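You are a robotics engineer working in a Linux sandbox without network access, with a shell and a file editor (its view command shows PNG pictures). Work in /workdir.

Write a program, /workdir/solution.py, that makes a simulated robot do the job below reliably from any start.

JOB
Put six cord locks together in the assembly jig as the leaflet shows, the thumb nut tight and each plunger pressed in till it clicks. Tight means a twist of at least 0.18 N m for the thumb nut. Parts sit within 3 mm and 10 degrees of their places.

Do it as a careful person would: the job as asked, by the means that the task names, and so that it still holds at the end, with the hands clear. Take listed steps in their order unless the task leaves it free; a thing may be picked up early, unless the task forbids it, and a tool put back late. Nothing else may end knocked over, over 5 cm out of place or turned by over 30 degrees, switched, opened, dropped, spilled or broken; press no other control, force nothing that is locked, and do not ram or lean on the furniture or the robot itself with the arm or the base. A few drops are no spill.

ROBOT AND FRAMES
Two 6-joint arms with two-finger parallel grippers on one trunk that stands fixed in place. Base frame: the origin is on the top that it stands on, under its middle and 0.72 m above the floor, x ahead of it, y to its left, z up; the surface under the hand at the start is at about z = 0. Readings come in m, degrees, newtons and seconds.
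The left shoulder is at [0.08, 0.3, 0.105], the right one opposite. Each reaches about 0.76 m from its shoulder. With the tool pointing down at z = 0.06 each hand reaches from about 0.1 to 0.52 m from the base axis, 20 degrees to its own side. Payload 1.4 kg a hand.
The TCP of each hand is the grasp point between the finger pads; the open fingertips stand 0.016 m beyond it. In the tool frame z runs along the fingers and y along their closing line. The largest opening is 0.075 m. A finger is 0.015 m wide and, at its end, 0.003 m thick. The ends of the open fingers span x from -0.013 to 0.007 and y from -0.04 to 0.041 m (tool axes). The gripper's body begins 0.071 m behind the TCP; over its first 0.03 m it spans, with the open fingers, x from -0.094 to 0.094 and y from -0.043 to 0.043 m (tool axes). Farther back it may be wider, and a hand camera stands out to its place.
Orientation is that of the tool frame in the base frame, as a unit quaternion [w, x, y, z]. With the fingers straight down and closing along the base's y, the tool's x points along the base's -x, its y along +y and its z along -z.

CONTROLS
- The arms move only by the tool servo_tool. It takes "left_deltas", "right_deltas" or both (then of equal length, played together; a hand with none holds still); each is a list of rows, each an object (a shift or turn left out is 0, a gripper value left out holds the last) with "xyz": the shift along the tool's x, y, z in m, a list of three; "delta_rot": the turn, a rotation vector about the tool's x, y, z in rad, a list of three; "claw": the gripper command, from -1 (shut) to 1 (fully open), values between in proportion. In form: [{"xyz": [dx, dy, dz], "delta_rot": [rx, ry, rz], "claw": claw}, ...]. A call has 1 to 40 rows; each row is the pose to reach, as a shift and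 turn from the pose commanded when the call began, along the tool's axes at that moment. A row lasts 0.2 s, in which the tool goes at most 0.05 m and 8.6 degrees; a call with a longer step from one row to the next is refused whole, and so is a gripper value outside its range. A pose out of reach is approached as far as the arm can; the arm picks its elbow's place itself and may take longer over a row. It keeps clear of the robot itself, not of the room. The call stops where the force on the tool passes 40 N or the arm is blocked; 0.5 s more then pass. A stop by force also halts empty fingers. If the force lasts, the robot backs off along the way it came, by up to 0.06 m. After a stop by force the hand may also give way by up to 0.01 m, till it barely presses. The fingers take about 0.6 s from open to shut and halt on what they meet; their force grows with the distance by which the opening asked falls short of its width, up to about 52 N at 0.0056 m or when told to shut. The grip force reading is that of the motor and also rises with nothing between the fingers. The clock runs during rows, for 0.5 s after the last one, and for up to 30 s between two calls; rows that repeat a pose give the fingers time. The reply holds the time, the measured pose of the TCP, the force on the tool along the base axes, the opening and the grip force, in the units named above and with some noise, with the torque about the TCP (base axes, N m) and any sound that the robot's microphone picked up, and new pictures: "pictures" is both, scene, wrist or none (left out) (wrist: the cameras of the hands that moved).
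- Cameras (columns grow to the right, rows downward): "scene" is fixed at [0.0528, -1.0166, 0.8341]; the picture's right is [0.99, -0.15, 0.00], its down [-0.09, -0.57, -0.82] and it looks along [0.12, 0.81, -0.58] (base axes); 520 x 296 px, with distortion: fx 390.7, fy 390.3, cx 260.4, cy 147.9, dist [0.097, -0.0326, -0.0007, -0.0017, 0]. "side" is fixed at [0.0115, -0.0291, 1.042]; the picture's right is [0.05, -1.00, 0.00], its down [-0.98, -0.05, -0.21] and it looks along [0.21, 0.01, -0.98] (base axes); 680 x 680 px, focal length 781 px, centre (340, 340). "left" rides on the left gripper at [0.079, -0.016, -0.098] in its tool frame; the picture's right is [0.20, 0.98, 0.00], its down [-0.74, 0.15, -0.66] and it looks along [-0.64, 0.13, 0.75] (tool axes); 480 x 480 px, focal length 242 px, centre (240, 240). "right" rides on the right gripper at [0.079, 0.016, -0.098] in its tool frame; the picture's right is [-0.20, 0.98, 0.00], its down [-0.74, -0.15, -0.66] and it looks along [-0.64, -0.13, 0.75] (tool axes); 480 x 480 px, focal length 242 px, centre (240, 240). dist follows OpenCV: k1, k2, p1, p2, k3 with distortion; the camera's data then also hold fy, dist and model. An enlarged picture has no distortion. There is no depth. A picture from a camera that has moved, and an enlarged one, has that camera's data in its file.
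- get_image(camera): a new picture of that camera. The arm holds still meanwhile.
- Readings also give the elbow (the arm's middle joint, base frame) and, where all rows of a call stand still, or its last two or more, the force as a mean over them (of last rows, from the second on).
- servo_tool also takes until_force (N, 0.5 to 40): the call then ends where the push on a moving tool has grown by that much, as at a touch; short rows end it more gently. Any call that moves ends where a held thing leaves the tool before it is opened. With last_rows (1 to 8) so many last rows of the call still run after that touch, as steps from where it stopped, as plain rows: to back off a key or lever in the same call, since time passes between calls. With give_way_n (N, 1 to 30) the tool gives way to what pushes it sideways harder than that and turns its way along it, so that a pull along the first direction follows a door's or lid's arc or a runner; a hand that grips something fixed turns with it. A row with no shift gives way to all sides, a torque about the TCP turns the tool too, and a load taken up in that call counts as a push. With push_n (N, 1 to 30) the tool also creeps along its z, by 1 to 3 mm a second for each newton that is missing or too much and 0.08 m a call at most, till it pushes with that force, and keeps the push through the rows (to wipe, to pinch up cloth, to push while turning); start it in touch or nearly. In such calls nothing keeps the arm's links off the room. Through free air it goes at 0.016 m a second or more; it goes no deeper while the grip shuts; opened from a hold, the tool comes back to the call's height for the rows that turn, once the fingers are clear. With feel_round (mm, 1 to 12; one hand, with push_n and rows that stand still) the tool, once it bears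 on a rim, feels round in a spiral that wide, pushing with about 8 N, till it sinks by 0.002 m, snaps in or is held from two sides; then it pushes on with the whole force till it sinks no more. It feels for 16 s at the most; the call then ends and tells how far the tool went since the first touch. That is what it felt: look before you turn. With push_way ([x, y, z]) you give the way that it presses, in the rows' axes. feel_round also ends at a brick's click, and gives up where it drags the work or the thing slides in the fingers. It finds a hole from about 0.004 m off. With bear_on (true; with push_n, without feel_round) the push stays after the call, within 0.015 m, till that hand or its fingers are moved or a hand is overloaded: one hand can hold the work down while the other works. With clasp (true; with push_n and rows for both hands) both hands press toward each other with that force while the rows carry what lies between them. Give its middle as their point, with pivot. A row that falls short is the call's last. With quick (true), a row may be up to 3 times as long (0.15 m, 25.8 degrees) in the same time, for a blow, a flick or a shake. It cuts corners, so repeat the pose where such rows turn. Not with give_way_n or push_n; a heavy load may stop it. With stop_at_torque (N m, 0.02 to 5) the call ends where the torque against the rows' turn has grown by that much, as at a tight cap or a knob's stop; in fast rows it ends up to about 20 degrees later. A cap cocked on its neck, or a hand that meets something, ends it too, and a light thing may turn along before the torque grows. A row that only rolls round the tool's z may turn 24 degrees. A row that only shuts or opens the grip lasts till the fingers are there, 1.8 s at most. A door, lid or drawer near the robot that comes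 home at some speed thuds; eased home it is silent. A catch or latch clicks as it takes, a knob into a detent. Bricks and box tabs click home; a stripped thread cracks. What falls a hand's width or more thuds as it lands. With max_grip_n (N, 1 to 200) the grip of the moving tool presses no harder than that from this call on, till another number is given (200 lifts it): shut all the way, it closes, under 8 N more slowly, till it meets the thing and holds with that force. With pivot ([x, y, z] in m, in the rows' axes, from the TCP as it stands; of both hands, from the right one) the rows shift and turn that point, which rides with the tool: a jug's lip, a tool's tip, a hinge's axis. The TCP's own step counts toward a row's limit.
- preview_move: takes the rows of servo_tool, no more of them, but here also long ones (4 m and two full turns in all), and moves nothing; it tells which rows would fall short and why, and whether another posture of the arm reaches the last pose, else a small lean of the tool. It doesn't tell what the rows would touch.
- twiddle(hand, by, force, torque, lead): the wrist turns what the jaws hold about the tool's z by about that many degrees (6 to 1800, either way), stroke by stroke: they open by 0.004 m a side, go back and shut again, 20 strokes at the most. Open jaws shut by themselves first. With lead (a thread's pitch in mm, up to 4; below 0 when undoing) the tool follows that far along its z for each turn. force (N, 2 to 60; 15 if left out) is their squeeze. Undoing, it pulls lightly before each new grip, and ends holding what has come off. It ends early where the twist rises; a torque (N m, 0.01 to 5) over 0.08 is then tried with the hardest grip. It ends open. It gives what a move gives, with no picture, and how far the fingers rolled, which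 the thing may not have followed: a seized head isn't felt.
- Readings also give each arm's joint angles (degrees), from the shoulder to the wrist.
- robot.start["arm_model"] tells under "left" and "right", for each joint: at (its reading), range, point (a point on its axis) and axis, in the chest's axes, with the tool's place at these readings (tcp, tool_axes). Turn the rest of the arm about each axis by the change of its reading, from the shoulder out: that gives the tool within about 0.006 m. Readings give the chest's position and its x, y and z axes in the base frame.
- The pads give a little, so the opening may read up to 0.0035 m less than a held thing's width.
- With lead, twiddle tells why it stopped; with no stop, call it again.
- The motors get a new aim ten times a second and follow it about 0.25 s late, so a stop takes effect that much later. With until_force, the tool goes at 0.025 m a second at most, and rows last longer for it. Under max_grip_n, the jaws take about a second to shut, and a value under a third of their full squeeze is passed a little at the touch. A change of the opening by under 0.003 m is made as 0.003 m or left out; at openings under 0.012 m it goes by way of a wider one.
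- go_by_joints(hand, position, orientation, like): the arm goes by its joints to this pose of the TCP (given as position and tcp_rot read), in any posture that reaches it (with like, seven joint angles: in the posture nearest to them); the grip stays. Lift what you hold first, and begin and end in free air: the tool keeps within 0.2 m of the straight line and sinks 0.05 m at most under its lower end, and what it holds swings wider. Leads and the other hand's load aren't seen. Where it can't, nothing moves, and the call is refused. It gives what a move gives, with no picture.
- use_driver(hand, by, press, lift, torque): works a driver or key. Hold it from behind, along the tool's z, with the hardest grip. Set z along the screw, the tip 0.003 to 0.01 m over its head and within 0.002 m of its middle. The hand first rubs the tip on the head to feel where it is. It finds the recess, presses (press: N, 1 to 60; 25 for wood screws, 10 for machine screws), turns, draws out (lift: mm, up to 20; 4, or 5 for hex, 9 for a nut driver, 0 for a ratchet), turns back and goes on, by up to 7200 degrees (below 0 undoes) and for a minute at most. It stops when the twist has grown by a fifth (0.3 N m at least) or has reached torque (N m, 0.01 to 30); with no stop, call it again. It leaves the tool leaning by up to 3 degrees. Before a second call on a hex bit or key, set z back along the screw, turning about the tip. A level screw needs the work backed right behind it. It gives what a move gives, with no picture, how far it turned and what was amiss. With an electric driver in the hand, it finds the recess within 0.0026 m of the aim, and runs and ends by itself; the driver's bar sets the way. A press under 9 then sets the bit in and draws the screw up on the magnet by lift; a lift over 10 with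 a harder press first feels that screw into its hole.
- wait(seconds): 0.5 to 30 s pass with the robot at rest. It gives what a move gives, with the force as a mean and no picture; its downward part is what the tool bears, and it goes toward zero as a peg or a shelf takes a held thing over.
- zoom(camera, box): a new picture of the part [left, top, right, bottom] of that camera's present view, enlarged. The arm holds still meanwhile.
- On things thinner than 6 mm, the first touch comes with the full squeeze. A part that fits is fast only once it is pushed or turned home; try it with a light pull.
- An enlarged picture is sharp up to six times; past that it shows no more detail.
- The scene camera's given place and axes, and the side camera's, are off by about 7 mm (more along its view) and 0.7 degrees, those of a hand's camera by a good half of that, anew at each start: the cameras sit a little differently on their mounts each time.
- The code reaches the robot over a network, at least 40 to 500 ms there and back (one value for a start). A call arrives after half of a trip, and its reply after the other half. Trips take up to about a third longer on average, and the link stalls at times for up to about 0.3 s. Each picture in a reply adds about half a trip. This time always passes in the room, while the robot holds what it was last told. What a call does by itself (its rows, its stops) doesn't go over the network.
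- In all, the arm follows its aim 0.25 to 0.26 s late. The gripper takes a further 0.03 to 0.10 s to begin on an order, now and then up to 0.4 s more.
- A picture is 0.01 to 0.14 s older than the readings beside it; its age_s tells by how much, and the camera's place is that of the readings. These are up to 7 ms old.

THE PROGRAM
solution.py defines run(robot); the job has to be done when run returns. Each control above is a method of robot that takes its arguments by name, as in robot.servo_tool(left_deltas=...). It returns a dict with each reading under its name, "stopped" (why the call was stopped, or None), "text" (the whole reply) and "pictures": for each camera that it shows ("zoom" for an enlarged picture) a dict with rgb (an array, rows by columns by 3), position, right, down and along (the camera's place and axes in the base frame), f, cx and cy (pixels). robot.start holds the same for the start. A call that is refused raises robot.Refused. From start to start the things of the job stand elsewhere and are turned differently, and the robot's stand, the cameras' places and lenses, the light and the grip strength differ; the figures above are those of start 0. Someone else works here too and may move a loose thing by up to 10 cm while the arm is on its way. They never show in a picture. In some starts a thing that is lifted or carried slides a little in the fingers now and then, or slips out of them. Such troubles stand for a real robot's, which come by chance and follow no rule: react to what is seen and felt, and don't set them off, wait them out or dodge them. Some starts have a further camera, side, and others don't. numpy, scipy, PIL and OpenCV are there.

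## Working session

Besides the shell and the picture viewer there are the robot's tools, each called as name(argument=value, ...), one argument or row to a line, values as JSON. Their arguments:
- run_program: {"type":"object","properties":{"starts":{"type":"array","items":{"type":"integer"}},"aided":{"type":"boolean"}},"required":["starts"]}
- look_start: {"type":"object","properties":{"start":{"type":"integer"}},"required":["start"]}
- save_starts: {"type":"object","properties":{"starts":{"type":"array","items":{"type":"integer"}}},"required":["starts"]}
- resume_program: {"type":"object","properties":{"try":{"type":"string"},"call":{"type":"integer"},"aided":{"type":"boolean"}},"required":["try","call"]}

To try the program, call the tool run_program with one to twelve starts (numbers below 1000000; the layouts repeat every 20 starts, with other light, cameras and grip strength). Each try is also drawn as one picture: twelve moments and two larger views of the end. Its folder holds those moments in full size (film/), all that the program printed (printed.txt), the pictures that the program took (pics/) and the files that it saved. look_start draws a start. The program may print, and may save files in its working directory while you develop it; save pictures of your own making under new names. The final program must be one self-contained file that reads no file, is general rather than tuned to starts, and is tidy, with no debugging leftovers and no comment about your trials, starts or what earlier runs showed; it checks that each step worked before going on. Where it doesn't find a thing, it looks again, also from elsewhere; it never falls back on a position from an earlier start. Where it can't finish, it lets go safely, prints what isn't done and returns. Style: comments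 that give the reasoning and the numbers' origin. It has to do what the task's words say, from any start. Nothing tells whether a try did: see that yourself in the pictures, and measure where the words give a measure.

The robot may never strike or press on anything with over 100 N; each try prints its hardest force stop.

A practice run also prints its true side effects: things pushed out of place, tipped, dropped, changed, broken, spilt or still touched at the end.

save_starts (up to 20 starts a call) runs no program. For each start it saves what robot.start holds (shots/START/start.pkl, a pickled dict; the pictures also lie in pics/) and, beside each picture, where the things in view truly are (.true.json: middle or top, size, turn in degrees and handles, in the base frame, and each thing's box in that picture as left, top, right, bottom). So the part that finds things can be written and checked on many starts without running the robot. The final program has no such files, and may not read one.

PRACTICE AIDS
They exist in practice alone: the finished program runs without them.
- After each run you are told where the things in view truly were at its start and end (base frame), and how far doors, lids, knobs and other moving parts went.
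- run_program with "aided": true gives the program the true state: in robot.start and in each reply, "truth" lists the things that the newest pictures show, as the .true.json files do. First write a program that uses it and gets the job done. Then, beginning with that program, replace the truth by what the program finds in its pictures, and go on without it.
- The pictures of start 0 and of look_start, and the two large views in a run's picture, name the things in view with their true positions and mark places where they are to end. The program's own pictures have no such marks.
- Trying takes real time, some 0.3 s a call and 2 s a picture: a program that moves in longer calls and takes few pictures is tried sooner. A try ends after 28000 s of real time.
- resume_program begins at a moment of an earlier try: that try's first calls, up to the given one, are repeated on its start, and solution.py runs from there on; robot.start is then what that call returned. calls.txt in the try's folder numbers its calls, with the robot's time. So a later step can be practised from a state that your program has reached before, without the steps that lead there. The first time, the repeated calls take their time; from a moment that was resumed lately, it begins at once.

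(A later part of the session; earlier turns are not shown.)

```bash
cd /workdir && cat src/i_scene.py src/j_plan.py
```

```text
# ---------------------------------------------------------------------------------------------
# What stands where, and how much room an arm has
# ---------------------------------------------------------------------------------------------

MAST = np.vstack([beads([0, 0, 0], [0, 0, 40], 54), beads([0, 0, 100], [0, 0, 600], 24)])
SURELY_CLEAR = 18       # of the robot itself, in the scale of body_room
TUBE_HEIGHT = 74        # the sample tubes are 66 mm high, and nothing else near them is higher
LEAFLET_LEAN = .44      # mm back for each mm up; the stands lean a little more than that


def solid(place, half_x, half_y, corner, top):
    """An upright block with round corners, as one row of numbers."""
    return np.r_[origin(place)[:2], yaw_of(place), half_x, half_y, corner, top]


def beside(solids, points):
    """The level distance from each point to each block; negative inside."""
    return level_distance(np.atleast_2d(solids).T, points[..., :1], points[..., 1:2])


def level_distance(blocks, x, y):
    middle_x, middle_y, yaw, half_x, half_y, corner, _ = blocks
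    dx, dy = x - middle_x, y - middle_y
    u = abs(dx * np.cos(yaw) + dy * np.sin(yaw)) - half_x + corner
    v = abs(dy * np.cos(yaw) - dx * np.sin(yaw)) - half_y + corner
    return np.hypot(np.maximum(u, 0), np.maximum(v, 0)) + np.minimum(np.maximum(u, v), 0) - corner


def solid_around(points):
    (x, y), size, angle = cv2.minAreaRect(points[:, :2].astype(np.float32))
    half = np.array(size) / 2
    blocks = [solid(flat(x, y, angle * DEG), *half, share * half.min(), points[:, 2].max())
              for share in (1, .5, 0)]
    return next(block for block in blocks if beside(block, points).max() < .8)


def distance_field(occupied):
    """For each cell of 2 mm, how far it is outside the occupied cells (negative inside)."""
    out, within = (cv2.distanceTransform(m.astype(np.uint8), cv2.DIST_L2, 5) for m in (~occupied, occupied))
    return np.clip(2 * (out - within), -99, 99)


class Part:
    def __init__(self, shape, place):
        self.shape, self.place = shape, place
        self.station = None     # where along the jig it sits as the leaflet wants it
        self.fast = False       # tight, or clicked in
        self.failures = 0

    @property
    def fitted(self):
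        return self.station is not None

    @property
    def place(self):
        return self._place

    @place.setter
    def place(self, place):
        self._place, self.middle = place, carry(place, self.shape.middle)[0]
        self.solids = [solid_around(carry(place, hull)) for hull in self.shape.hulls]


class Scene:
    def __init__(self, fixtures):
        self.fixtures, self.parts = fixtures, []
        self.tubes = self.walls = self.side_wall = None
        self.daring = 0     # how much of the margin to tall things is given up for the present move

    @property
    def jig(self):
        return self.fixtures['jig']

    def solids(self, without=()):
        """The jig with its tabs, posts, pins and stud, the trays, the arms' plates, the parts."""
        rows = [solid(self.fixtures[name], width / 2, long / 2, 0, top)
                for name, (width, long, top) in FIXTURES.items()]
        on_jig = [(0, 10, 10, 10, POST_TOP), (0, 3, 3, 3, STUD_TIP)]
        for end in (-1, 1):
            on_jig += [(128 * end, 6.5, 6.5, 6.5, POST_TOP), (128 * end, 3, 3, 3, PIN_TIP),
                       (150 * end, 12, 10, 0, 5), (150 * end, 5, 5, 5, 8)]
            rows.append(solid(flat(60, 300 * end, 0), 35, 101, 0, 5))
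        rows += [solid(self.jig @ shift(y * Y), *rest) for y, *rest in on_jig]
        return np.array(rows + [s for part in self.parts if part not in without for s in part.solids])

    def floor(self, point):
        """The height of what a loose part would rest on there. None fits within 2 mm of a wall."""
        solids = self.solids([part for part in self.parts if part.shape is not BAR])
        top = solids[beside(solids, point) < 2, 6].max(initial=0)
        for name, places, depth in (('jig', POCKETS, SEAT - FOOT_DROP), ('ball tray', TRAY_POCKETS, 5)):
            pockets = carry(self.fixtures[name], np.outer(places, Y))
            if top < POST_TOP and length(pockets[:, :2] - point[:2]).min() < 9:
                return depth
        return top

    def credible(self, view, shape, place):
        """Whether this can be a loose part: it is none of those in the jig, nor a dark socket."""
        middle, eye = carry(place, shape.middle)[0], origin(view.camera)
        ends = carry(place, [0 * Z, PLUNGER_LENGTH * Z])
        behind = ends + (ends - eye) * (ends[:, 2:] - BAR_TOP) / (eye[2] - ends[:, 2:])
        return not any(part.shape is shape and length((part.middle - middle)[:2]) < 6
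                       or part.shape is BALL and shape is PLUNGER
                       and length((behind - part.middle)[:, :2]).max() < 9
                       for part in self.parts if part.fitted)

    def off_walls(self, shape, place):
        """A pose that reaches into a fixture's side is a little wrong: this moves it out."""
        middle, points = carry(place, shape.middle), carry(place, shape.points)
        for block in self.solids([part for part in self.parts if part.shape is not BAR]):
            depth = -beside(block, points[points[:, 2] < block[6] - 1]).min(initial=0)
            if 0 < depth < 3 and beside(block, middle) > 0:
                way = beside(block, middle + np.eye(3)) - beside(block, middle - np.eye(3))
                place = shift(depth * unit(way[:, 0])) @ place
        return place

    def map_tall_things(self, views):
        """What hides the mat from every view, at the bench and 50 mm above it, is that high."""
        points = map_points(2, 0)
        unknown = (beside(self.solids(), points).min(-1) > 2) & (points[..., 0] > 60)
        feet, heads = ((unknown & (least_unlike_mat(views, points + z * Z) > .1)).astype(np.uint8)
                       for z in (2, 50))
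        # Wide patches that run off the far side of the map are the leaflets' stands.
        wide = cv2.morphologyEx(feet, cv2.MORPH_OPEN, np.ones((17, 17)))
        _, labels = cv2.connectedComponents(wide)
        walls = np.isin(labels, labels[:, -1][labels[:, -1] > 0])
        self.walls = distance_field(np.logical_or.accumulate(walls, axis=1))
        heads &= cv2.dilate(feet & (self.walls > 4), disc(8)) & (self.walls > 4)
        tall = cv2.morphologyEx(heads, cv2.MORPH_OPEN, disc(6)) | wide & (self.walls > 4)
        # Green and clear things stand among them too, so the gaps between them count as taken.
        self.tubes = distance_field(cv2.morphologyEx(tall, cv2.MORPH_CLOSE, disc(30)) > 0)
        # On the left the mat ends at a wall, which may run 3 degrees askew.
        x, y = np.meshgrid(np.arange(100, 451, 50.), np.arange(400, 900, 2.))
        beyond = (least_unlike_mat(views, np.dstack([x, y, 0 * x])) > .1).astype(np.uint8)
        self.side_wall = np.percentile(y[cv2.erode(beyond, np.ones((21, 1))).argmax(0), 0], 75) - 20 - 10

    def off_tall_things(self, points):
        cells = (points[..., :2] - MAP_CORNER) / 2
        mapped = sample(np.minimum(self.tubes, self.walls), cells, cv2.BORDER_REPLICATE)
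        return np.minimum(mapped, self.side_wall - points[..., 1])

    def free_spots(self, solids, feet):
        """A dozen well separated places with the most bare bench around them, in easy reach."""
        points = map_points(10, 0).reshape(-1, 3)
        out = np.min([length(points - foot) for foot in feet], 0)
        points = points[(out > 170) & (out < 420) & (points[:, 0] > 110) & (abs(points[:, 1]) < 420)]
        free = np.min([beside(solids, points).min(1), self.off_tall_things(points) - 30,
                       length(points) - 100], 0)
        spots = []
        while len(spots) < 12 and free.max() > 18:
            spots.append(points[free.argmax()])
            free[length(points - spots[-1]) < 85] = 0
        return np.array(spots)

    def room(self, balls, solids):
        """How far each set of balls stays off everything. Heights are surer than level places,
        and touching a top does no harm, so a gap above something counts threefold."""
        x, y, z, radius = balls.reshape(-1, 4).T.astype(np.float32, order='C')
        low = z - radius

        def off(field, x):
            cells = (np.stack([x, y], -1) - MAP_CORNER) / 2
            return sample(field, cells, cv2.BORDER_REPLICATE) - radius - 4

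        tubes = np.maximum(off(self.tubes, x) + self.daring / 3, low - TUBE_HEIGHT)
        stands = off(self.walls, x - LEAFLET_LEAN * z) + np.clip(.6 * radius, self.daring / 3, self.daring)
        gaps = np.min([tubes, stands, self.side_wall - y - radius, 6 * (low - radius / 6)], 0)
        near = np.flatnonzero(low < solids[:, 6].max() + 5)
        blocks = solids.astype(np.float32)[:, :, None]
        span = np.hypot(blocks[:, 3], blocks[:, 4]) + 15 + radius[near]
        block, ball = np.nonzero((low[near] < blocks[:, 6] + 5) & (abs(x[near] - blocks[:, 0]) < span)
                                 & (abs(y[near] - blocks[:, 1]) < span))
        blocks, ball = blocks[block, :, 0].T, near[ball]
        level, above = level_distance(blocks, x[ball], y[ball]), z[ball] - blocks[6]
        gap = np.hypot(np.maximum(level, 0), np.maximum(above, 0)) + np.minimum(np.maximum(level, above), 0)
        np.minimum.at(gaps, ball, np.maximum(gap - radius[ball], 3 * (above - radius[ball])))
        return np.minimum(gaps.reshape(balls.shape[:-1]).min(-1), 15)

    def sight_room(self, point, cameras):
        """How far each camera's line of sight to a point stays off what stands around it."""
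        line = point + unit(origin(cameras) - point)[..., None, :] * np.r_[0:40:3, 40:100:8][:, None]
        solids = self.solids()
        return self.room(np.concatenate([line, np.ones(line.shape[:-1] + (1,))], -1),
                         solids[beside(solids, point) > 0])


def least_unlike_mat(views, points):
    """For each point, the least that any view there differs from the mat, by its colour or by being
    far darker than a shadow; 1 if unseen."""
    least = np.ones(points.shape[:-1], np.float32)
    for view in views:
        near = length(points - origin(view.camera)) < 420
        red, blue, light = view.tints()
        darkness = ramp(cv2.morphologyEx(light, cv2.MORPH_CLOSE, np.ones((41, 41))) - light, .5, 4)
        likeness = np.maximum(1 - np.hypot(red, blue) - darkness, .1) * view.open_part(3)
        least[near] = np.minimum(least[near], 1 - sample(likeness, view.pixels(points[near])))
    return least


def arm_balls(arm, joints):
    """The palm, the camera's stalk, the wrist with the forearm, and the upper arm with its foot."""
    links = [arm.foot @ link for link in link_poses(joints)]
    tool = links[5] @ TOOL_AT_ZERO
    return (moved(tool, np.vstack([palm(), [-20, 0, -20, 30]])), moved(tool, camera_stalk(arm.side)),
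            np.concatenate([moved(links[3], WRIST), moved(links[2], FOREARM)], -2),
            np.concatenate([moved(links[0], UPPER_ARM[:2]), moved(links[1], UPPER_ARM[2:])], -2))


def body_room(arm, joints):
    """Room to the robot itself. preview_move shows that the robot keeps its palm up to 50 mm off
    its upper arm and 20 mm off the mast; the gaps are scaled so that 10 is mostly enough."""
    hand, camera, forearm, upper_arm = arm_balls(arm, joints)
    other = np.vstack(arm_balls(arm, PARKED * arm.mirror)) * [1, -1, 1, 1]
    moving = np.concatenate([hand[..., ::2, :], camera[..., -1:, :], forearm], -2)
    room = np.min([(separation(hand, upper_arm) - 10) / 4, separation(camera, upper_arm) + 3,
                   separation(moving, MAST) / 2.5, separation(moving, other[::2]) - 25], 0)
    for refused in arm.refused:
        room[(room <= SURELY_CLEAR) & (abs(joints - refused).max(-1) < 12 * DEG)] = 0
    for bump in arm.bumps:
        room[abs(joints - bump)[..., :3].max(-1) < 4 * DEG] = 0
    return room
# ---------------------------------------------------------------------------------------------
# Planning: ways, viewpoints, grasps
# ---------------------------------------------------------------------------------------------

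NO_LOAD = np.zeros((0, 4))


def arm_room(scene, solids, arm, joints, gap, load=NO_LOAD):
    """The room that the whole arm and its load have in each posture; -99 where it is out of reach."""
    room = np.full(len(joints), -99.)
    possible = joint_room(joints) > 2 * DEG
    if possible.any():
        joints = joints[possible]
        hand = np.vstack([fingers(gap), palm(), camera_stalk(arm.side), load])
        balls = np.concatenate([moved(arm.tool_at(joints), hand), arm_balls(arm, joints)[2]], -2)
        room[possible] = np.minimum(scene.room(balls, solids), 2 * body_room(arm, joints) - 10)
    return room


def plan_way(scene, solids, arm, goal, gap, load=NO_LOAD):
    """The lowest clear way to a posture: up by the shoulder, across, and down again.
    What is carried low doesn't bounce far if it slips."""
    if joint_room(goal) <= 2 * DEG:
        raise Trouble(f"the {arm.hand} arm can't get there")
    start, ways = np.clip(arm.joints, LOWEST + 2.1 * DEG, HIGHEST - 2.1 * DEG), []
    at_ends = arm_room(scene, solids, arm, np.array([start, goal]), gap, load).min()
    drawn_in = np.r_[(start[0] + goal[0]) / 2, PARKED[1:5], (start[5] + goal[5]) / 2]
    for detour, lift in itertools.product(([], [drawn_in], [PARKED * arm.mirror]), (0, 3, 6, 10, 15, 22)):
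        rise = np.eye(6)[1] * -lift * DEG
        stops = [start] + ([start + rise] + detour + [goal + rise] if lift else detour) + [goal]
        way = np.vstack([joint_steps(a, b) for a, b in zip(stops, stops[1:])])
        fine = np.linspace(way[:-1], way[1:], 4, endpoint=False).reshape(-1, 6)
        rooms = arm_room(scene, solids, arm, fine, gap, load)
        if rooms.min() < np.clip(at_ends - 1, 4, 10):
            ways.append((rooms, way))
        elif arm.allows(way):
            return way
    for rooms, way in sorted(ways, key=lambda entry: np.exp(-entry[0] / 2).sum()):     # the least tight
        if rooms.min() > min(at_ends - 3, 2) and arm.allows(way):
            return way
    arm.refused, arm.bumps = [], []     # they may be what hems it in
    raise Trouble(f'the {arm.hand} arm has no clear way')


def sight_cost(scene, cameras, point, side):
    """How poor a view of a point is: far, with things between, or not from the side that is asked
    for (a direction; None for any steep one)."""
    rays = origin(cameras) - point
    slant = np.arccos(unit(rays) @ (Z if side is None else side)) / DEG
    cost = length(rays) / 30 + (np.maximum(slant - 15, 0) / 5 if side is None else slant / 3)
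    off_caps = scene.off_tall_things(point + unit(rays) * TUBE_HEIGHT)      # a tube's cap overhangs its foot
    return cost + 8 * ramp(scene.sight_room(point, cameras), 6, -2) + 6 * ramp(off_caps, 18, 3)


def plan_look(scene, arms, point, side):
    """The arm and posture for a close and open view of a point."""
    yaw, lean, pitch, ahead, below = grid(np.arange(0, 360, 20) * DEG, np.array([0, 15, 30]) * DEG,
                                          [0, -25 * DEG], [45, 0], [62, 85, 112])
    choices = []
    for arm in arms:
        outward = unit(np.cross(point - origin(arm.foot), Z))
        tools = (shift(point) @ turn(outward, lean) @ turn(Z, yaw) @ turn(Y, pitch) @ TOOL_DOWN
                 @ shift(-np.c_[ahead, 0 * ahead, below]))
        joints = arm.joints_for(tools)
        cost = sight_cost(scene, tools @ arm.mount(), point, side) + abs(joints - arm.joints).max(1)
        choices += [(c, arm, j) for c, j in zip(cost, joints) if joint_room(j) > 3 * DEG]
    solids = scene.solids()
    for _, arm, joints in sorted(choices, key=lambda choice: choice[0]):
        if arm_room(scene, solids, arm, joints[None], WIDEST)[0] >= 10:
            return arm, joints
    raise Trouble('no hand gets a view there')


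HOVER = 22          # a hand comes straight down, and leaves straight up, by this much
LEAST_SPARE = 5     # open fingers stand at least this much wider than the part
REGRASP = 6         # what setting a part down on the way costs, in the units of hand_cost


class Grips:
    """Every way to pinch a part: the tool's pose in the part's frame, the width, how poor it is."""

    def __init__(self, shape, rests, *pinches):
        self.rests = rests      # how it may be set down on the way, upright first
        tools, costs = [], []
        for frames, pitches, offsets, depth, cost in pinches:
            # The fingers close along a frame's y and reach past its origin by the depth.
            index, pitch, flip, offset = grid(range(len(frames)), pitches, [0, np.pi], offsets)
            tools.append(np.array(frames)[index] @ turn(Y, pitch * DEG) @ turn(Z, flip) @ TOOL_DOWN
                         @ shift(np.outer(-offset, X) + (depth - TIP) * Z))
            costs.append(cost + abs(offset - offsets[0]) / 6)
        self.tools, self.costs = np.vstack(tools), np.concatenate(costs)
        self.widths = np.ptp(self.tools[:, :3, 1] @ shape.points.T, axis=1).round()


def spun(height, *spins):
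    return [flat(0, 0, spin * DEG, height) for spin in spins]


ALL_ROUND, ALL_SPINS = range(0, 360, 3), range(0, 180, 15)
UPRIGHT, END_TO_END = np.eye(4), turn(X, 90 * DEG)
GRIPS = {
    BALL: Grips(BALL, [UPRIGHT, *turn(X, [90 * DEG, -90 * DEG]), *turn(Y, [66 * DEG, -66 * DEG])],
                (spun(0, 0), range(-24, 25, 3), [0, -3, 3], 0, 0),      # by its flats
                (spun(0, 0), ALL_ROUND, [0, -3, 3], 3, 0),
                (spun(0, 45, 68, 90, 112, 135), ALL_ROUND, [0, -3, 3], 3.5, 2),
                ([END_TO_END], range(0, 360, 15), [0], 4, 2)),
    PLUNGER: Grips(PLUNGER, [UPRIGHT, *turn(Y, [84 * DEG, -84 * DEG]), *turn(X, [79 * DEG, -79 * DEG])],
                   (spun(HEAD, 0, 90), ALL_ROUND, [0, -3.5, 3.5], 3, 0),    # by its head
                   (spun(HEAD, 30, 60, 120, 150), [0], [0], 3, 2),
                   (spun(3, 0, 90), range(132, 229, 6), [0], 3, 8),        # if it stands on its head
                   ([shift(10.6 * Z) @ END_TO_END], range(0, 360, 15), [0], 3, 4)),
    SPRING: Grips(SPRING, [UPRIGHT, *turn(Y, [90 * DEG, -90 * DEG])],
                  (spun(3.2, *ALL_SPINS), range(-30, 31, 6), [2, -2], 1.8, 0),
                  (spun(3, 0) + spun(0, 0), ALL_ROUND, [0, -4.5, 4.5], 1.6, 1),
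                  ([END_TO_END], range(0, 360, 15), [0], 2, 4)),
    NUT: Grips(NUT, [UPRIGHT, *turn(Y, 90 * DEG) @ turn(Z, np.arange(0, 360, 60) * DEG)],
               (spun(11, *ALL_SPINS), range(-24, 25, 6), [0], 4, 0),
               (spun(11, 0, 60, 120), ALL_ROUND, [0, -3.5, 3.5], 2, 1)),
    BAR: Grips(BAR, [UPRIGHT], *[([flat(0, y, 90 * DEG, -4)], range(-24, 25, 6), [0], 3.5, abs(y) / 8)
                                 for y in range(-45, 46, 15)])}


def rough_grips(part, luck):
    """Pinches from above, leaning any way, that will do to get a part out of an awkward place."""
    level = pose(part.place[:3, :3].T, part.shape.middle) @ np.array(spun(0, *ALL_SPINS))
    grips = Grips(part.shape, [pose(part.place[:3, :3])],
                  *[(level @ turn(X, lean * DEG), range(-30, 31, 15), [0, -4, 4], depth,
                     abs(lean) / 8 + 3 - depth)
                    for lean in np.arange(-24, 25, 8) + luck.uniform(-4, 4) for depth in (3, 1.5, 0)])
    grips.costs += (grips.widths - grips.widths.min()) / 2      # the fingers turn a part to its narrow side
    return grips


# One pick and one release. 'last' tells that the release is the part's place in the jig.
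Move = namedtuple('Move', 'cost arm grip width release last')


def headroom(tools):
    """How far the hand could sink before the fingertips are 1.2 mm, or its body 5 mm, off the bench."""
    balls = np.vstack([fingers(20), palm(), camera_stalk(1), camera_stalk(-1)])
    return (tools[:, 2, :3] @ balls[:, :3].T - 7 / 6 * balls[:, 3]).min(1) + tools[:, 2, 3] - 1


def hand_cost(scene, solids, arm, tools, widths):
    """How awkward it is to pick or release in these poses; infinite where it can't be done."""
    costs = np.full(len(tools), np.inf)
    down = np.flatnonzero(tools[:, 2, 2] < -.5)
    down = down[headroom(tools[down]) > -.5]
    for width in np.unique(widths[down]):
        some = down[widths[down] == width]
        joints = arm.joints_for(tools[some])
        slack = np.minimum(joint_room(joints), joint_room(arm.joints_for(shift(HOVER * Z) @ tools[some])))
        some, joints, slack = (values[slack > 3 * DEG] for values in (some, joints, slack))
        room = np.minimum(arm_room(scene, solids, arm, joints, width + LEAST_SPARE),
                          scene.room(moved(tools[some], fingers(width)), solids) + 1)
        costs[some] = np.where(room > .5, 12 / np.maximum(room, .5) + (10 * DEG / slack) ** 2, np.inf)
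    return costs


def gentle_releases(shape, rest, grips):
    """How to set a part down at the origin with each grip: its pose when let go, and the cost.
    Where the hand would meet the bench, the part is left leaning a little, or a little above it."""
    leans = np.array([0, -5, 5, -10, 10, -15, 15])
    places, costs = [], []
    for lean in leans:
        turns = pose((rest @ grips @ turn(Y, lean * DEG) @ inverse(grips))[:, :3, :3])
        place = laid_down(shape, turns, np.zeros(3), .3)
        drop = np.maximum(.5 - headroom(place @ grips), 0)
        places.append(shift(np.outer(drop, Z)) @ place)
        costs.append((lean / 5) ** 2 + (drop / 1.5) ** 2 + 100 * abs((rest @ grips)[:, 2, 1]) ** 2)
    best = np.argmin(costs, 0), np.arange(len(grips))
    return np.array(places)[best], np.array(costs)[best]


class Transfer:
    """Plans how one part gets to its place, if need be by way of free spots on the bench."""

    def __init__(self, scene, arms, part, goals, luck):
        self.scene, self.arms, self.part, self.luck = scene, arms, part, luck
        self.solids, self.grips, scene.daring = scene.solids([part]), GRIPS[part.shape], 0
        self.spots = scene.free_spots(self.solids, [origin(arm.foot) for arm in arms])
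        self.endings = {arm: self.best_endings(arm, goals) for arm in arms}

    def cost(self, arm, places, chosen):
        tools = places @ self.grips.tools[chosen]
        costs = hand_cost(self.scene, self.solids, arm, tools, self.grips.widths[chosen])
        # After failures the choice is shaken up, so that the same thing isn't tried for ever.
        return costs + 1 + tools[:, 2, 2] + self.part.failures * self.luck.random(len(costs))

    def pick_cost(self, arm, place, chosen):
        """For picking up, it also counts whether the hand's camera sees the part, and from above."""
        costs = self.cost(arm, place, chosen) + self.grips.costs[chosen]
        if (possible := np.isfinite(costs)).any():
            cameras = place @ self.grips.tools[chosen][possible] @ arm.mount()
            middle = carry(place, self.part.shape.middle)[0]
            costs[possible] += (8 * ramp(self.scene.sight_room(middle, cameras), 4, -1)
                                + 6 * ramp(unit(origin(cameras) - middle)[:, 2], .55, .25))
        return costs

    def best_endings(self, arm, goals):
        """For each grip, the best of the goals (pairs of pose and cost) and what it costs."""
        shape, slant = self.part.shape, 180 - tilt_of(self.grips.tools) / DEG
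        costs = np.full((len(goals), len(slant)), np.inf)
        for row, (goal, cost) in zip(costs, goals):
            # Closing across the jig, the camera looks along it and sees both its long rims.
            askew = abs(self.grips.tools[:, :3, 1] @ goal[:3, :3].T @ self.scene.jig[:3, 1])
            chosen = np.flatnonzero((slant < (1 if shape is NUT else 25))
                                    & (askew < (.3 if shape in (NUT, SPRING) else 2)))
            row[chosen] = cost + self.cost(arm, goal, chosen) + (slant / 6 + 3 * askew)[chosen]
        return np.array([goal for goal, _ in goals])[costs.argmin(0)], costs.min(0)

    def direct_moves(self, place):
        grips = self.grips
        for arm, (goals, endings) in self.endings.items():
            chosen = np.flatnonzero(np.isfinite(endings))
            costs = self.pick_cost(arm, place, chosen) + endings[chosen]
            if np.isfinite(costs).any():
                k = chosen[costs.argmin()]
                yield Move(costs.min(), arm, grips.tools[k], grips.widths[k], goals[k], True)

    def staging_moves(self, place, rests):
        """Moves that set the part down elsewhere, each with the pose it will come to rest in."""
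        grips, shape = self.grips, self.part.shape
        spot, yaw = grid(range(len(self.spots)), np.arange(0, 360, 30) * DEG)
        stages = flat(*self.spots[spot, :2].T, yaw)
        for arm in self.arms:
            picks = self.pick_cost(arm, place, slice(None))
            chosen = np.flatnonzero(np.isfinite(picks))
            for rest in rests if len(chosen) else ():
                releases, costs = gentle_releases(shape, rest, grips.tools[chosen])
                costs += picks[chosen]
                for k in [k for k in np.argsort(costs)[:4] if costs[k] < 30]:
                    totals = (costs[k] + self.cost(arm, stages @ releases[k], np.full(len(stages), chosen[k]))
                              + length(origin(stages) - origin(place)) / 400)
                    for n in np.flatnonzero(np.isfinite(totals)):
                        yield (Move(totals[n] + REGRASP, arm, grips.tools[chosen[k]], grips.widths[chosen[k]],
                                    stages[n] @ releases[k], False),
                               stages[n] @ laid_down(shape, rest[None], np.zeros(3), 0)[0])

    def first_moves(self, place, stops):
        """Moves that begin a way with so many stops, each with the cost of the whole way."""
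        if stops == 0:
            return list(self.direct_moves(place))
        options = self.staging_moves(place, self.grips.rests[:1] if stops == 1 else self.grips.rests)
        moves, tried = [], []
        for move, resting in sorted(options, key=lambda option: option[0].cost):
            if not any(np.allclose(resting, other, atol=.6) for other in tried):
                tried.append(resting)
                if onward := [later.cost for later in self.first_moves(resting, stops - 1)]:
                    moves.append(move._replace(cost=move.cost + min(onward)))
            if len(moves) == 4 or len(tried) == 40 // stops:
                break
        return moves

    def rough_moves(self):
        """If nothing else helps, the margins shrink: the soft wrist lets the fingers brush past what
        is beside the part, and the palm is 20 mm narrower than its balls, so it fits between the stands."""
        for daring in (0, 6, 12, 18):
            self.scene.daring, self.grips = daring, rough_grips(self.part, self.luck)
            if moves := [move for move, _ in self.staging_moves(self.part.place, self.grips.rests)]:
                return moves
            self.solids[:, 3:6] = np.maximum(self.solids[:, 3:6] - .8, 0)
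        return []

    def lies_free(self):
        middle = self.part.middle
        return beside(self.solids, middle).min() > 25 and self.scene.off_tall_things(middle) > 55

    def plan(self):
        moves = []
        for stops in range(3):
            moves += self.first_moves(self.part.place, stops)
            if any(move.cost < 16 * (stops + 1) for move in moves):
                break
        if not moves or self.part.failures > 2 and not self.lies_free() and self.luck.random() < .4:
            moves = self.rough_moves() or moves
        if not moves:
            raise Trouble(f'no hand can get at the {self.part.shape.name}')
        return min(moves, key=lambda move: move.cost)
```

```bash
cd /workdir && cat src/g_shapes.py src/h_parts.py; cat dev/t75.py; python3 dev/t75.py 2>&1 | tail -40
```

```text
# ---------------------------------------------------------------------------------------------
# The parts' shapes, measured in enlarged pictures, and how they are laid over a picture
# ---------------------------------------------------------------------------------------------

def loop(half_x, half_y, corner, z, count=40):
    """A rectangle with round corners, anticlockwise and evenly spaced."""
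    angles = (np.arange(80) + .5) * 4.5 * DEG
    rays = np.c_[np.cos(angles), np.sin(angles)]
    ring = np.sign(rays) * [half_x - corner, half_y - corner] + corner * rays
    way = np.cumsum(length(ring - np.roll(ring, 1, 0)))
    stops = np.arange(count) * way[-1] / count
    return np.c_[tuple(np.interp(stops, way, c, period=way[-1]) for c in ring.T) + ([z] * count,)]


def circle(radius, z, count=40):
    return loop(radius, radius, radius, z, count)


def turned_part(*profile):
    return np.vstack([circle(radius, z, 48) for radius, z in profile])


def sphere(radius, first, last):
    """Between two latitudes."""
    return turned_part(*[(radius * np.cos(a), radius * np.sin(a)) for a in np.linspace(first, last, 19)])


def cross_holes(radius, half_y, z):
    """The two mouths of a cord hole along y."""
    return [carry(shift([0, 0, z]) @ turn(X, way * 90 * DEG), circle(radius, half_y, 24))
            for way in (1, -1)]


class Shape:
    def __init__(self, name, hulls, mouths):
        self.name = name
        self.hulls = hulls          # convex pieces, as points
        self.mouths = mouths        # rims of dark holes, anticlockwise from outside
        self.points = np.vstack(hulls)
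        self.middle = (self.points.min(0) + self.points.max(0)) / 2

    def outlines(self, view, place):
        """Each piece's silhouette: the corners on the part and in the picture."""
        result = []
        for points in self.hulls:
            pixels = view.pixels(carry(place, points)).astype(np.float32)
            corners = cv2.convexHull(pixels, returnPoints=False)[:, 0]
            result.append((points[corners], pixels[corners]))
        return result

    def open_mouths(self, view, place, least=.3):
        eye = carry(inverse(place), origin(view.camera))[0]
        return [rim for rim in self.mouths
                if unit(np.cross(rim[0] - rim.mean(0), rim[1] - rim[0])) @ unit(eye - rim[0]) > least]

    def edges(self, view, place):
        """Points on the part that show as edges, their normals, and which are on its outline."""
        outlines, points, normals = self.outlines(view, place), [], []
        for corners, pixels in outlines:
            way = np.cumsum(length(pixels - np.roll(pixels, 1, 0)))
            stops = np.arange(0, way[-1], max(way[-1] / 100, 3))
            local = np.c_[tuple(np.interp(stops, way, c, period=way[-1]) for c in corners.T)]
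            seen = view.pixels(carry(place, local))
            along = unit(np.roll(seen, -1, 0) - np.roll(seen, 1, 0))
            bare = [all(other is pixels or cv2.pointPolygonTest(other, tuple(p), True) < -2
                        for _, other in outlines) for p in seen]
            points.append(local[bare])
            normals.append(np.c_[along[:, 1], -along[:, 0]][bare])
        outer = sum(map(len, points))
        for rim in self.open_mouths(view, place):
            world = carry(place, rim)
            points.append(rim)
            normals.append(view.normals(world, np.roll(world, -1, 0) - np.roll(world, 1, 0)))
        return np.vstack(points), np.vstack(normals), np.arange(sum(map(len, points))) < outer


class Plate(Shape):
    def edges(self, view, place):
        """Only the rims of its top that hide their own wall are clean edges."""
        rims = [self.points[self.points[:, 2] == 0]] + [mouth[::-1] for mouth in self.mouths]
        tangents = np.vstack([np.roll(rim, -1, 0) - np.roll(rim, 1, 0) for rim in rims])
        points = np.vstack(rims)
        world = carry(place, points)
        normals = view.normals(world, tangents @ place[:3, :3].T)
        clean = ((view.pixels(world - 3 * place[:3, 2]) - view.pixels(world)) * normals).sum(1) < .1
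        return points[clean], normals[clean], np.ones(clean.sum(), bool)


def ball_shape():
    """From the ball's middle: a 22 mm sphere with a flat foot, two flats and the socket's collar."""
    body = sphere(11, -1.14, .87)
    body[:, 1] = np.clip(body[:, 1], -9, 9)
    return Shape('ball', [body, turned_part((7.2, 8.3), (7.2, 9.9), (6.7, COLLAR))],
                 [loop(*SOCKET, 2, COLLAR)] + cross_holes(3.1, 9, 1))


COLLAR = 10.4       # the socket's mouth above the ball's middle
SOCKET = 5.25, 4.15     # half its length and width
STEM, HEAD, PLUNGER_LENGTH = 13.5, 16.7, 21.2   # along a plunger: to its head, the head's middle, its top
POCKETS = np.array([-105, -73, -41, 41, 73, 105])   # along the jig and the bar, from the stud
TRAY_POCKETS = np.arange(-90, 91, 36)
FOOT_DROP = 10      # the ball's foot below its middle
SEAT = 19           # a seated ball's middle above the bench
BAR_HEIGHT = 11
POST_TOP, BAR_TOP, PIN_TIP, STUD_TIP = 27, 30, 35.2, 43.6   # above the bench
PINS = np.array([-128, 128])

BALL = ball_shape()
GLOBE = Shape('ball, roughly', [sphere(10.4, -1.5, 1.5)], [])
PLUNGER = Shape('plunger',      # from the end of its stem
                [np.vstack([loop(4.97, 3.88, 1.9, z, 60) for z in (0, STEM)]),
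                 turned_part((6.35, STEM), (6.35, 19.6), (4.9, 20.5), (1, PLUNGER_LENGTH))], [])
SPRING = Shape('spring', [turned_part((3.5, -5), (3.5, 5))], [])
NUT = Shape('thumb nut',        # from the face of its hub
            [turned_part((8, 0), (8, 6)), turned_part((13, 6), (13, 15.3), (12.3, 16))],
            [circle(3.3, 16), circle(3.3, 0)[::-1]])
BAR = Plate('keeper bar',       # from the middle of its top
            [np.vstack([loop(18, 138, .1, z, 312) for z in (0, -BAR_HEIGHT)])],
            [circle(8.5, 0, 24) + y * Y for y in POCKETS] + [circle(3.3, 0, 12) + y * Y for y in (0, *PINS)])
# The leaflet's order, and where along the jig the parts of each kind go.
PLACES = {BALL: POCKETS, BAR: [0], NUT: [0], SPRING: POCKETS, PLUNGER: POCKETS}
# ---------------------------------------------------------------------------------------------
# Telling parts apart in a close-up, and finding how they lie
# ---------------------------------------------------------------------------------------------

SHRINK = 3      # silhouettes are compared at a third of the picture's size
UNSEEN = (.4, 0, 0)     # cues that count neither for a part nor against it
COIL = np.vstack([circle(*ring, 100) for ring in zip(*grid([2.8, 3.1, 3.35], np.linspace(-4.7, 4.7, 36)))])


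def orientations(yaw_step, yaw_range, *rests):
    yaws = turn(Z, np.arange(0, yaw_range, yaw_step) * DEG)
    return [yaw @ turn(Y, tilt * DEG) @ turn(Z, spin * DEG) for tilt, spin in rests for yaw in yaws]


# The ways in which each part can lie, as tilt and spin about its own axis. A ball stops anywhere.
WAYS_TO_LIE = {
    BALL: orientations(15, 180, (0, 0), (180, 0))
    + orientations(24, 360, *itertools.product((60, 90, 120, 150), (0, 45, 90, 135))),
    PLUNGER: orientations(12, 360, (84, 0), (79, 90)) + orientations(20, 180, (0, 0), (180, 0)),
    SPRING: orientations(1, 1, (0, 0)) + orientations(6, 180, (90, 0)),
    NUT: orientations(1, 1, (0, 0), (180, 0)) + orientations(15, 360, (50, 0), (90, 0))}


def shrunk(image):
    return cv2.resize(image.astype(np.float32), None, fx=1 / SHRINK, fy=1 / SHRINK,
                      interpolation=cv2.INTER_AREA)


def cues(view, shape, point):
    """What the silhouettes are compared with. The first layer is near 1 where the picture looks like
    this kind of part. For a spring the others give the way the wire runs, else the dark holes."""
    red, blue, light = view.tints(1.5)
    body, clear = ramp(red - blue, .5, .7), view.open_part(.3) > 0
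    if shape is SPRING:     # steel takes on any colour, but its wire makes a fine pattern
        scale = view.scale(point)
        sharp = view.tints(.12 * scale)[2]
        fine = sharp - smooth(sharp, .3 * scale)
        grey = ramp(smooth(red - blue / 3, .3 * scale), .02, .08)
        over_bar = ramp(smooth(blueness(view), 2 * scale), .05, .2) * ramp(smooth(light, .3 * scale), -1, -.6)
        body = (ramp(smooth(np.minimum(abs(fine), .06), .22 * scale), .015, .03) * (1 - body)
                * np.maximum(grey, over_bar))
        down, right = np.gradient(fine)
        grain = (right + 1j * down) ** 2
        strength = body / (smooth(abs(grain), .25 * scale) + 1e-9)
        layers = [body] + [strength * smooth(part, .25 * scale) for part in (grain.real, grain.imag)]
    else:
        if shape is not NUT:
            body = ramp(blue - np.maximum(red, 0) / 2, .08, .18) * ramp(blue - red, .85, .7)
            body = np.maximum(body, ramp(light, -1.3, -1.8))
        usual = np.percentile(np.r_[light[(body > .5) & clear], -1], 60)
        gaps = cv2.morphologyEx(body, cv2.MORPH_CLOSE, np.ones((int(7 * view.scale(point)) | 1,) * 2)) - body
        layers = [body, np.maximum(ramp(light - usual, -.4, -.9), gaps), 0 * body]
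    return shrunk(np.where(clear[..., None], np.dstack(layers), UNSEEN))


def stencil(view, shape, place):
    """The weights that score the cues for a part in this pose, and the corner of their box."""
    outlines = [pixels for _, pixels in shape.outlines(view, place)]
    width = int(1.5 * view.scale(origin(place)) / SHRINK + .5)
    corner = np.floor(np.vstack(outlines).min(0) / SHRINK) - width
    size = (np.ceil(np.vstack(outlines).max(0) / SHRINK) + width + 1 - corner).astype(int)[::-1]

    def filled(polygons):
        layer = np.zeros(size * SHRINK, np.uint8)
        for polygon in polygons:
            cv2.fillConvexPoly(layer, (polygon - corner * SHRINK).round().astype(np.int32), 1)
        return shrunk(layer)

    body = filled(outlines)
    band = cv2.dilate(body, disc(width)) - body
    if shape is SPRING:
        wire = carry(place, COIL)
        order = np.argsort(-length(wire - origin(view.camera)))     # near turns hide far ones
        normals = view.normals(wire, np.cross(place[:3, 2], wire - origin(place))) @ [1, 1j]
        columns, rows = ((view.pixels(wire) + .5) / SHRINK - corner).astype(int)[order].T
        grain = np.zeros(size, complex)
        grain[rows, columns] = normals[order] ** 2
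        weights = np.dstack([abs(grain), grain.real, grain.imag]) * [.4, .7, .7] / abs(grain).sum()
    else:
        holes = filled([view.pixels(carry(place, rim)) for rim in shape.open_mouths(view, place, .05)])
        weights = np.dstack([body - holes, 2 * holes - body * (shape is BALL), 0 * body]) / body.sum()
    weights[..., 0] -= band / band.sum() * (.4 if shape is SPRING else .7)
    return weights.astype(np.float32), corner


def along_sight(view, shape, place, expected, doubt):
    """A picture tells no depth. This puts a part on its line of sight where its middle is nearest
    to the expected one; the doubt about that is so many times greater sideways than in height."""
    middle = carry(place, shape.middle)[0]
    sight = unit(middle - origin(view.camera))
    weighted = sight * [1, 1, doubt ** 2]
    return shift(sight * (weighted @ (expected - middle)) / (weighted @ sight)) @ place


def match(view, shape, places, reach, doubt, ranked=True):
    """Slides each pose's silhouette over the picture, by so many mm at most.
    Returns (score, pose), best first; a good match scores about 0.8."""
    point, found = carry(places[0], shape.middle)[0], []
    layers, steps = cues(view, shape, point), int(reach * view.scale(point) / SHRINK)
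    for place in places:
        weights, corner = stencil(view, shape, place)
        window = cv2.warpAffine(layers, np.c_[np.eye(2), steps - corner],
                                np.add(weights.shape[1::-1], 2 * steps), borderValue=UNSEEN)
        _, score, _, at = cv2.minMaxLoc(cv2.matchTemplate(window, weights, cv2.TM_CCORR))
        middle = carry(place, shape.middle)[0]
        slide = view.camera[:3, :2] @ np.subtract(at, steps) * SHRINK / view.scale(middle)
        found.append((score, along_sight(view, shape, shift(slide) @ place, middle, doubt)))
        if ranked and found[0][0] < .15:   # nothing of the kind is there, however it lies
            break
    return sorted(found, key=lambda entry: -entry[0] * ranked)


def refine(view, shape, place, spread, doubt, axes=np.eye(3)):
    """Moves a pose till the part's edges lie on the picture's. The spread tells how far it may
    turn about the axes (degrees). Returns the share of edges that fit, and the pose."""
    middle = carry(place, shape.middle)[0]
    pivot, scale = pose(axes, middle), view.scale(middle)
    local, sight = inverse(pivot) @ place, unit(middle - origin(view.camera))
    weighted = sight * [1, 1, doubt ** 2]
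    sideways = np.eye(3) - np.outer(sight, weighted) / (weighted @ sight) * (shape is not BAR)

    def changed(six):
        return shift(sideways @ six[3:]) @ pivot @ nudge(six * [1, 1, 1, 0, 0, 0]) @ local

    red, blue, light = view.tints(1)
    tints = np.dstack([red, blue, light])
    outside = np.hypot(red, blue - .4) + light / 2      # rises from navy to all that lies around
    if shape is NUT:
        outside = blue - red
    elif shape is BAR:
        outside = (view.rgb[..., 0].astype(np.float32) - view.rgb[..., 2]) / 200
    clear, change = view.open_part(.8), np.zeros(6)
    for reach in np.geomspace(max(1.2 * scale, 8), max(.3 * scale, 2), 5):
        points, normals, outer = shape.edges(view, place)
        pixels = view.pixels(carry(place, points))
        offsets, rise = steepest_rise(outside, pixels, normals, reach)
        offsets += .15 * scale * (shape is not BAR)     # a round part's rim mirrors what is behind it
        if not outer.all():
            face = np.median(sample(tints, pixels + .8 * scale * normals)[~outer], 0)
            # The nut's bore mirrors any colour; in a ball only what is darker than its face is a hole.
            unlike = length(tints - face) if shape is NUT else np.maximum(face[2] - light, -.1)
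            inner = steepest_rise(np.exp(-unlike), pixels, normals, reach)
            offsets, rise = np.where(outer, (offsets, rise), inner)
        seen, shown = pixels + offsets[:, None] * normals, sample(clear, pixels) == 1
        good = shown & (rise > .02)

        def misfits(six):
            pixels = view.pixels(carry(changed(six), points))
            return ((pixels - seen) * normals).sum(1)[good] / (reach / 3)

        change = solve(misfits, change, np.zeros(6), np.r_[np.multiply(spread, DEG), 5, 5, 5])
        place = changed(change)
    return (abs(misfits(change)) < 2).sum() / max(shown.sum(), 30), place


def laid_down(shape, turns, point, floor):
    """The part in these orientations with its middle over the point, resting on that floor."""
    lowest = (turns[:, 2, :3] @ shape.points.T).min(1)
    return shift(np.c_[point[:2] - carry(turns, shape.middle)[:, 0, :2], floor - lowest]) @ turns


def refine_any_spin(view, shape, place, *limits):
    """A plunger's head hides most of its stem, so its spin is tried all round."""
    spins = np.arange(-80, 90, 20) if shape is PLUNGER else np.zeros(1)
    fits = [refine(view, shape, start, *limits) for start in place @ turn(Z, spins * DEG)]
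    return fits[np.argmax([share for share, _ in fits] - abs(spins) ** .3 / 50)]


def settled(view, shape, place, doubt):
    """Refines the pose of a part that rests on something level."""
    if shape is SPRING:     # it has no clean outline
        return .7, place
    if shape is BALL:
        share, place = refine(view, shape, place, [10, 10, 20], doubt)
        up = max((place[:3, 2], place[:3, 1], -place[:3, 1]), key=lambda axis: axis[2])
        if up[2] < np.cos(10 * DEG):
            return share, place
        # It stands on its foot or lies on a flat.
        place = turn(unit(np.cross(up, Z)), np.arccos(min(up[2], 1)), origin(place)) @ place
    fit = refine_any_spin if abs(place[2, 2]) > .9 else refine
    return fit(view, shape, place, [.01, .01, .01 if shape is NUT else 20], doubt)


def recognise(view, point, floor, shapes, reach, credible):
    """The shape and pose of the part that lies near a point, and the share of its edges that fit."""
    found = [(score, shape, place) for shape in shapes for score, place
             in match(view, shape, laid_down(shape, np.array(WAYS_TO_LIE[shape]), point, floor), reach, 30)
             if score > .6 and credible(view, shape, place)]        # other things score 0.5 at most
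    found.sort(key=lambda entry: -entry[0])
    best, best_score = (None, None, 0), 0
    for score, shape, place in found[:12]:
        if score > found[0][0] - .05:
            share, place = settled(view, shape, place, 30)
            if score + share / 2 > best_score:
                best, best_score = (shape, place, share), score + share / 2
    return best


def crossing(views, points):
    """Where the lines of sight to these points come closest; if in doubt, near the points."""
    sights = unit(points - np.array([origin(view.camera) for view in views]))
    weights = 1.02 * np.eye(3) - sights[:, :, None] * sights[:, None]
    return np.linalg.solve(weights.sum(0), np.einsum('nij,nj->i', weights, points))


def rolled_ball(views, point):
    """The pose of a ball that lies anyhow. One view may show just a sliver of a hole, so thousands
    of orientations are tried on views from all sides: first by the holes, then by the outline too."""
    turns, scores = pose(Rotation.random(20000, random_state=0).as_matrix()), 0
    middles = np.array([origin(match(view, GLOBE, [shift(point)], 8, 1)[0][1]) for view in views])
    for view, middle in zip(views, middles):
        dark, places = cues(view, BALL, middle)[..., 1], shift(middle) @ turns
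        for rim, weight in zip(BALL.mouths, (2, 1, 1)):
            centre = rim.mean(0)
            facing = turns[:, :3, :3] @ unit(centre) @ unit(origin(view.camera) - middle)
            within, around = (sample(dark, view.pixels(carry(places, centre + (rim[::3] - centre) * size))
                                     / SHRINK).mean(1) for size in (.6, 1.4))
            scores += weight * np.maximum(facing, 0) * (within - around - .3)
    turns = turns[np.argsort(-scores)[:200]]
    for _ in range(2):
        places = shift(crossing(views, middles)) @ turns
        fits = [match(view, BALL, places, 4, 1, ranked=False) for view in views]
        best = np.argsort(-np.sum([[score for score, _ in fit] for fit in fits], 0))[:40]
        turns, middles = turns[best], np.array([origin(fit[best[0]][1]) for fit in fits])
    return shift(crossing(views, middles)) @ turns[0]


def coil_contrast(view, ball):
    """How clearly the top turn of a spring shows as a bright ring deep in a ball's socket."""
    x, y = grid(np.arange(-2.4, 2.5, .2), np.arange(-1.2, 1.3, .2))
    rings = np.array([circle(radius, 2) for radius in (3.15, 1.2, 3.9)])
    rings = rings[:, None] + np.c_[x, y, 0 * x][:, None]
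    sight = carry(inverse(ball), origin(view.camera))[0]
    shown = (abs(rings[2] + (COLLAR - 2) * sight / sight[2])[..., :2] < SOCKET).all(-1)
    light = view.tints(.12 * view.scale(origin(ball)))[2]
    wire, inside, outside = sample(light, view.pixels(carry(ball, rings)))
    contrast = np.clip(wire - np.maximum(np.median(inside, 1)[:, None], outside), -.5, .5)
    return ((contrast * shown).sum(1) / np.maximum(shown.sum(1), 20)).max()


def head_height(view, plunger):
    """How high a plunger's lower end stands, by how much of the blue bar its head hides, and how
    clearly the head's rim shows."""
    heights = np.arange(18, 33, .25)
    places = shift(np.outer(heights - plunger[2, 3], Z)) @ plunger
    inside, outside = (sample(blueness(view), view.pixels(carry(places, circle(radius, 19.6))))
                       for radius in (5.7, 7))
    contrast = gaussian_filter1d((outside - inside).mean(1), 2)
    return heights[contrast.argmax()], contrast.max()
from d import *
import re,collections
num=lambda s:[float(x) for x in re.findall(r'-?\d+\.?\d*(?:e[-+]\d+)?',s)]
N=collections.Counter()
for f in sorted(glob.glob('/workdir/runs/0[345]*/log.txt')):
    run=f.split('/')[-2];L=[l for l in open(f).read().split('\n') if l[:1].isdigit()]
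    slips=[int(l.split()[0]) for l in open(f[:-7]+'replies.txt') if 'left the tool' in l]
    moves=[l for l in L if ' move ' in l]
    for m in moves: N[m.split()[2]]+=1
    R=slips and replies(run)
    for n in slips:
        m=[m for m in moves if int(m.split()[0])<n]
        if not m: continue
        m=m[-1];dn=[int(l.split()[0]) for l in L if ' down ' in l and int(l.split()[0])<n][-1]
        nxt=[l for l in L if ' inspect ' in l and int(l.split()[0])>n and m.split()[2] in l][:1]
        h='left' if 'left_d' in R[n]['call'] else 'right'
        print(run,n,'+%d'%(n-dn),' '.join(m.split()[2:7])[:34],R[n].get(h+'_position'),'->',nxt and nxt[0].split("',")[1][:48])
print(N)
035_start206 828 +6 plunger [165.83 154.51 6.05] 30.30 [0.29 0.29 0.12] ->  array([199.84, 251.6 ,   5.83]), np.float64(79.
036_start216 657 +2 spring [ 497.08 -199.11 5. [ 0.5  -0.19  0.05] ->  array([ 496.62, -196.49,    5.  ]), np.float64(
042_start228 191 +1 ball [ 326.08 -111.31 10.2 [ 0.32 -0.11  0.04] ->  array([ 329.71, -112.54,   11.73]), np.float64(
042_start228 229 +2 ball [ 187.36 -148.4 10.2 [ 0.18 -0.14  0.05] ->  array([ 184.13, -150.95,   10.2 ]), np.float64(
042_start228 257 +2 ball [ 184.13 -150.95 10.2 [ 0.18 -0.15  0.05] ->  array([ 185.54, -149.49,   10.2 ]), np.float64(
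042_start228 315 +2 ball [ 329.56 -111.53 10.2 [ 0.33 -0.11  0.05] ->  array([329.73, -92.71,  11.03]), np.float64(98.
042_start228 476 +1 ball [ 208.37 -159.68 11.52] [ 0.22 -0.16  0.03] ->  array([ 194.95, -160.86,   12.  ]), np.float64(
042_start231 920 +5 plunger [214.11 138.95 6.05] 21.34 [0.17 0.1  0.05] ->  array([173.53,  85.54,   6.05]), np.float64(84.
044_start230 748 +5 spring [174.58 356.44 5. ] [0.27 0.28 0.19] ->  array([207.09, 312.04,   3.5 ]), np.float64(89.
047_start227 398 +2 keeper bar [439.62 136.39 5.5 [0.44 0.15 0.04] -> []
047_start239 365 +4 thumb nut [ 219.45 -190.99 [ 0.26 -0.23  0.18] ->  array([ 153.63, -235.71,    8.  ]), np.float64(
047_start239 617 +3 spring [471.54 15.49 5. ] [ 0.33 -0.01  0.07] ->  array([385.3 ,  23.04,   3.5 ]), np.float64(89.
047_start243 1315 +3 plunger [138.94 100.31 10.6 ] [ 0.23 -0.01  0.08] ->  array([212.91,  20.87,   5.83]), np.float64(79.
047_start245 326 +3 keeper bar [432. 216. 5.5] [0.43 0.22 0.06] -> []
047_start245 701 +2 spring [491.4 -85.59 5. ] [ 0.49 -0.08  0.05] ->  array([493.95, -88.46,   5.  ]), np.float64(0.0
050_start3016 676 +2 spring [ 497.64 -197.65 5. [ 0.5  -0.2   0.04] ->  array([ 498.39, -195.73,    5.  ]), np.float64(
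052_start4007 738 +16 spring [ 434.04 -225.43 5. [0.26 0.08 0.05] -> []
052_start4011 757 +2 spring [468.52 4.12 5. ] [ 0.49 -0.02  0.06] ->  array([470.8 ,   2.89,   5.  ]), np.float64(0.0
052_start4011 786 +3 spring [470.8 2.89 5. ] [ 0.22 -0.03  0.07] ->  array([196.14, -45.82,   3.5 ]), np.float64(89.
053_start114004 582 +4 thumb nut [461.41 -93.95 8. [ 0.21 -0.    0.05] ->  array([191.85,  -4.73,  12.99]), np.float64(89.
053_start114004 1014 +4 spring [482.92 -43.07 5. ] [0.32 0.14 0.11] ->  array([501.7,  53.4,   3.5]), np.float64(89.0),
053_start214521 947 +2 plunger [ 299.92 -200.16 5.83] [ 0.31 -0.18  0.04] ->  array([ 300.94, -202.63,    5.83]), np.float64(
053_start214521 963 +1 plunger [ 300.94 -202.63 5.83] [ 0.32 -0.19  0.03] ->  array([ 307.58, -210.47,    5.83]), np.float64(
053_start225005 386 +3 thumb nut [194.72 44.19 8. [0.2  0.04 0.06] ->  array([208.91,  -1.89,   8.  ]), np.float64(0.0
053_start325622 389 +4 thumb nut [ 130.89 -101.22 [ 0.17 -0.06  0.06] ->  array([162.19,  29.82,   8.  ]), np.float64(0.0
053_start770018 1178 +3 plunger [ 94.56 -106.12 6.05] [ 0.1  -0.08  0.09] ->  array([120.14, -60.21,   5.83]), np.float64(79.
056_start5063 432 +5 thumb nut [ 131.5 -198.89 [ 0.21 -0.1   0.09] ->  array([ 155.73, -166.81,    8.  ]), np.float64(
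056_start5090 435 +1 ball [499.09 113.51 12.33] 8.44 [0.48 0.09 0.03] ->  array([520.73, 117.9 ,  13.91]), np.float64(63.
056_start5112 444 +2 ball [ 147.86 -152.34 11.1 [ 0.15 -0.16  0.05] ->  array([  80.86, -157.01,   11.3 ]), np.float64(
Counter({'plunger': 1665, 'ball': 869, 'spring': 720, 'thumb': 183, 'keeper': 127, 'a': 8})
```

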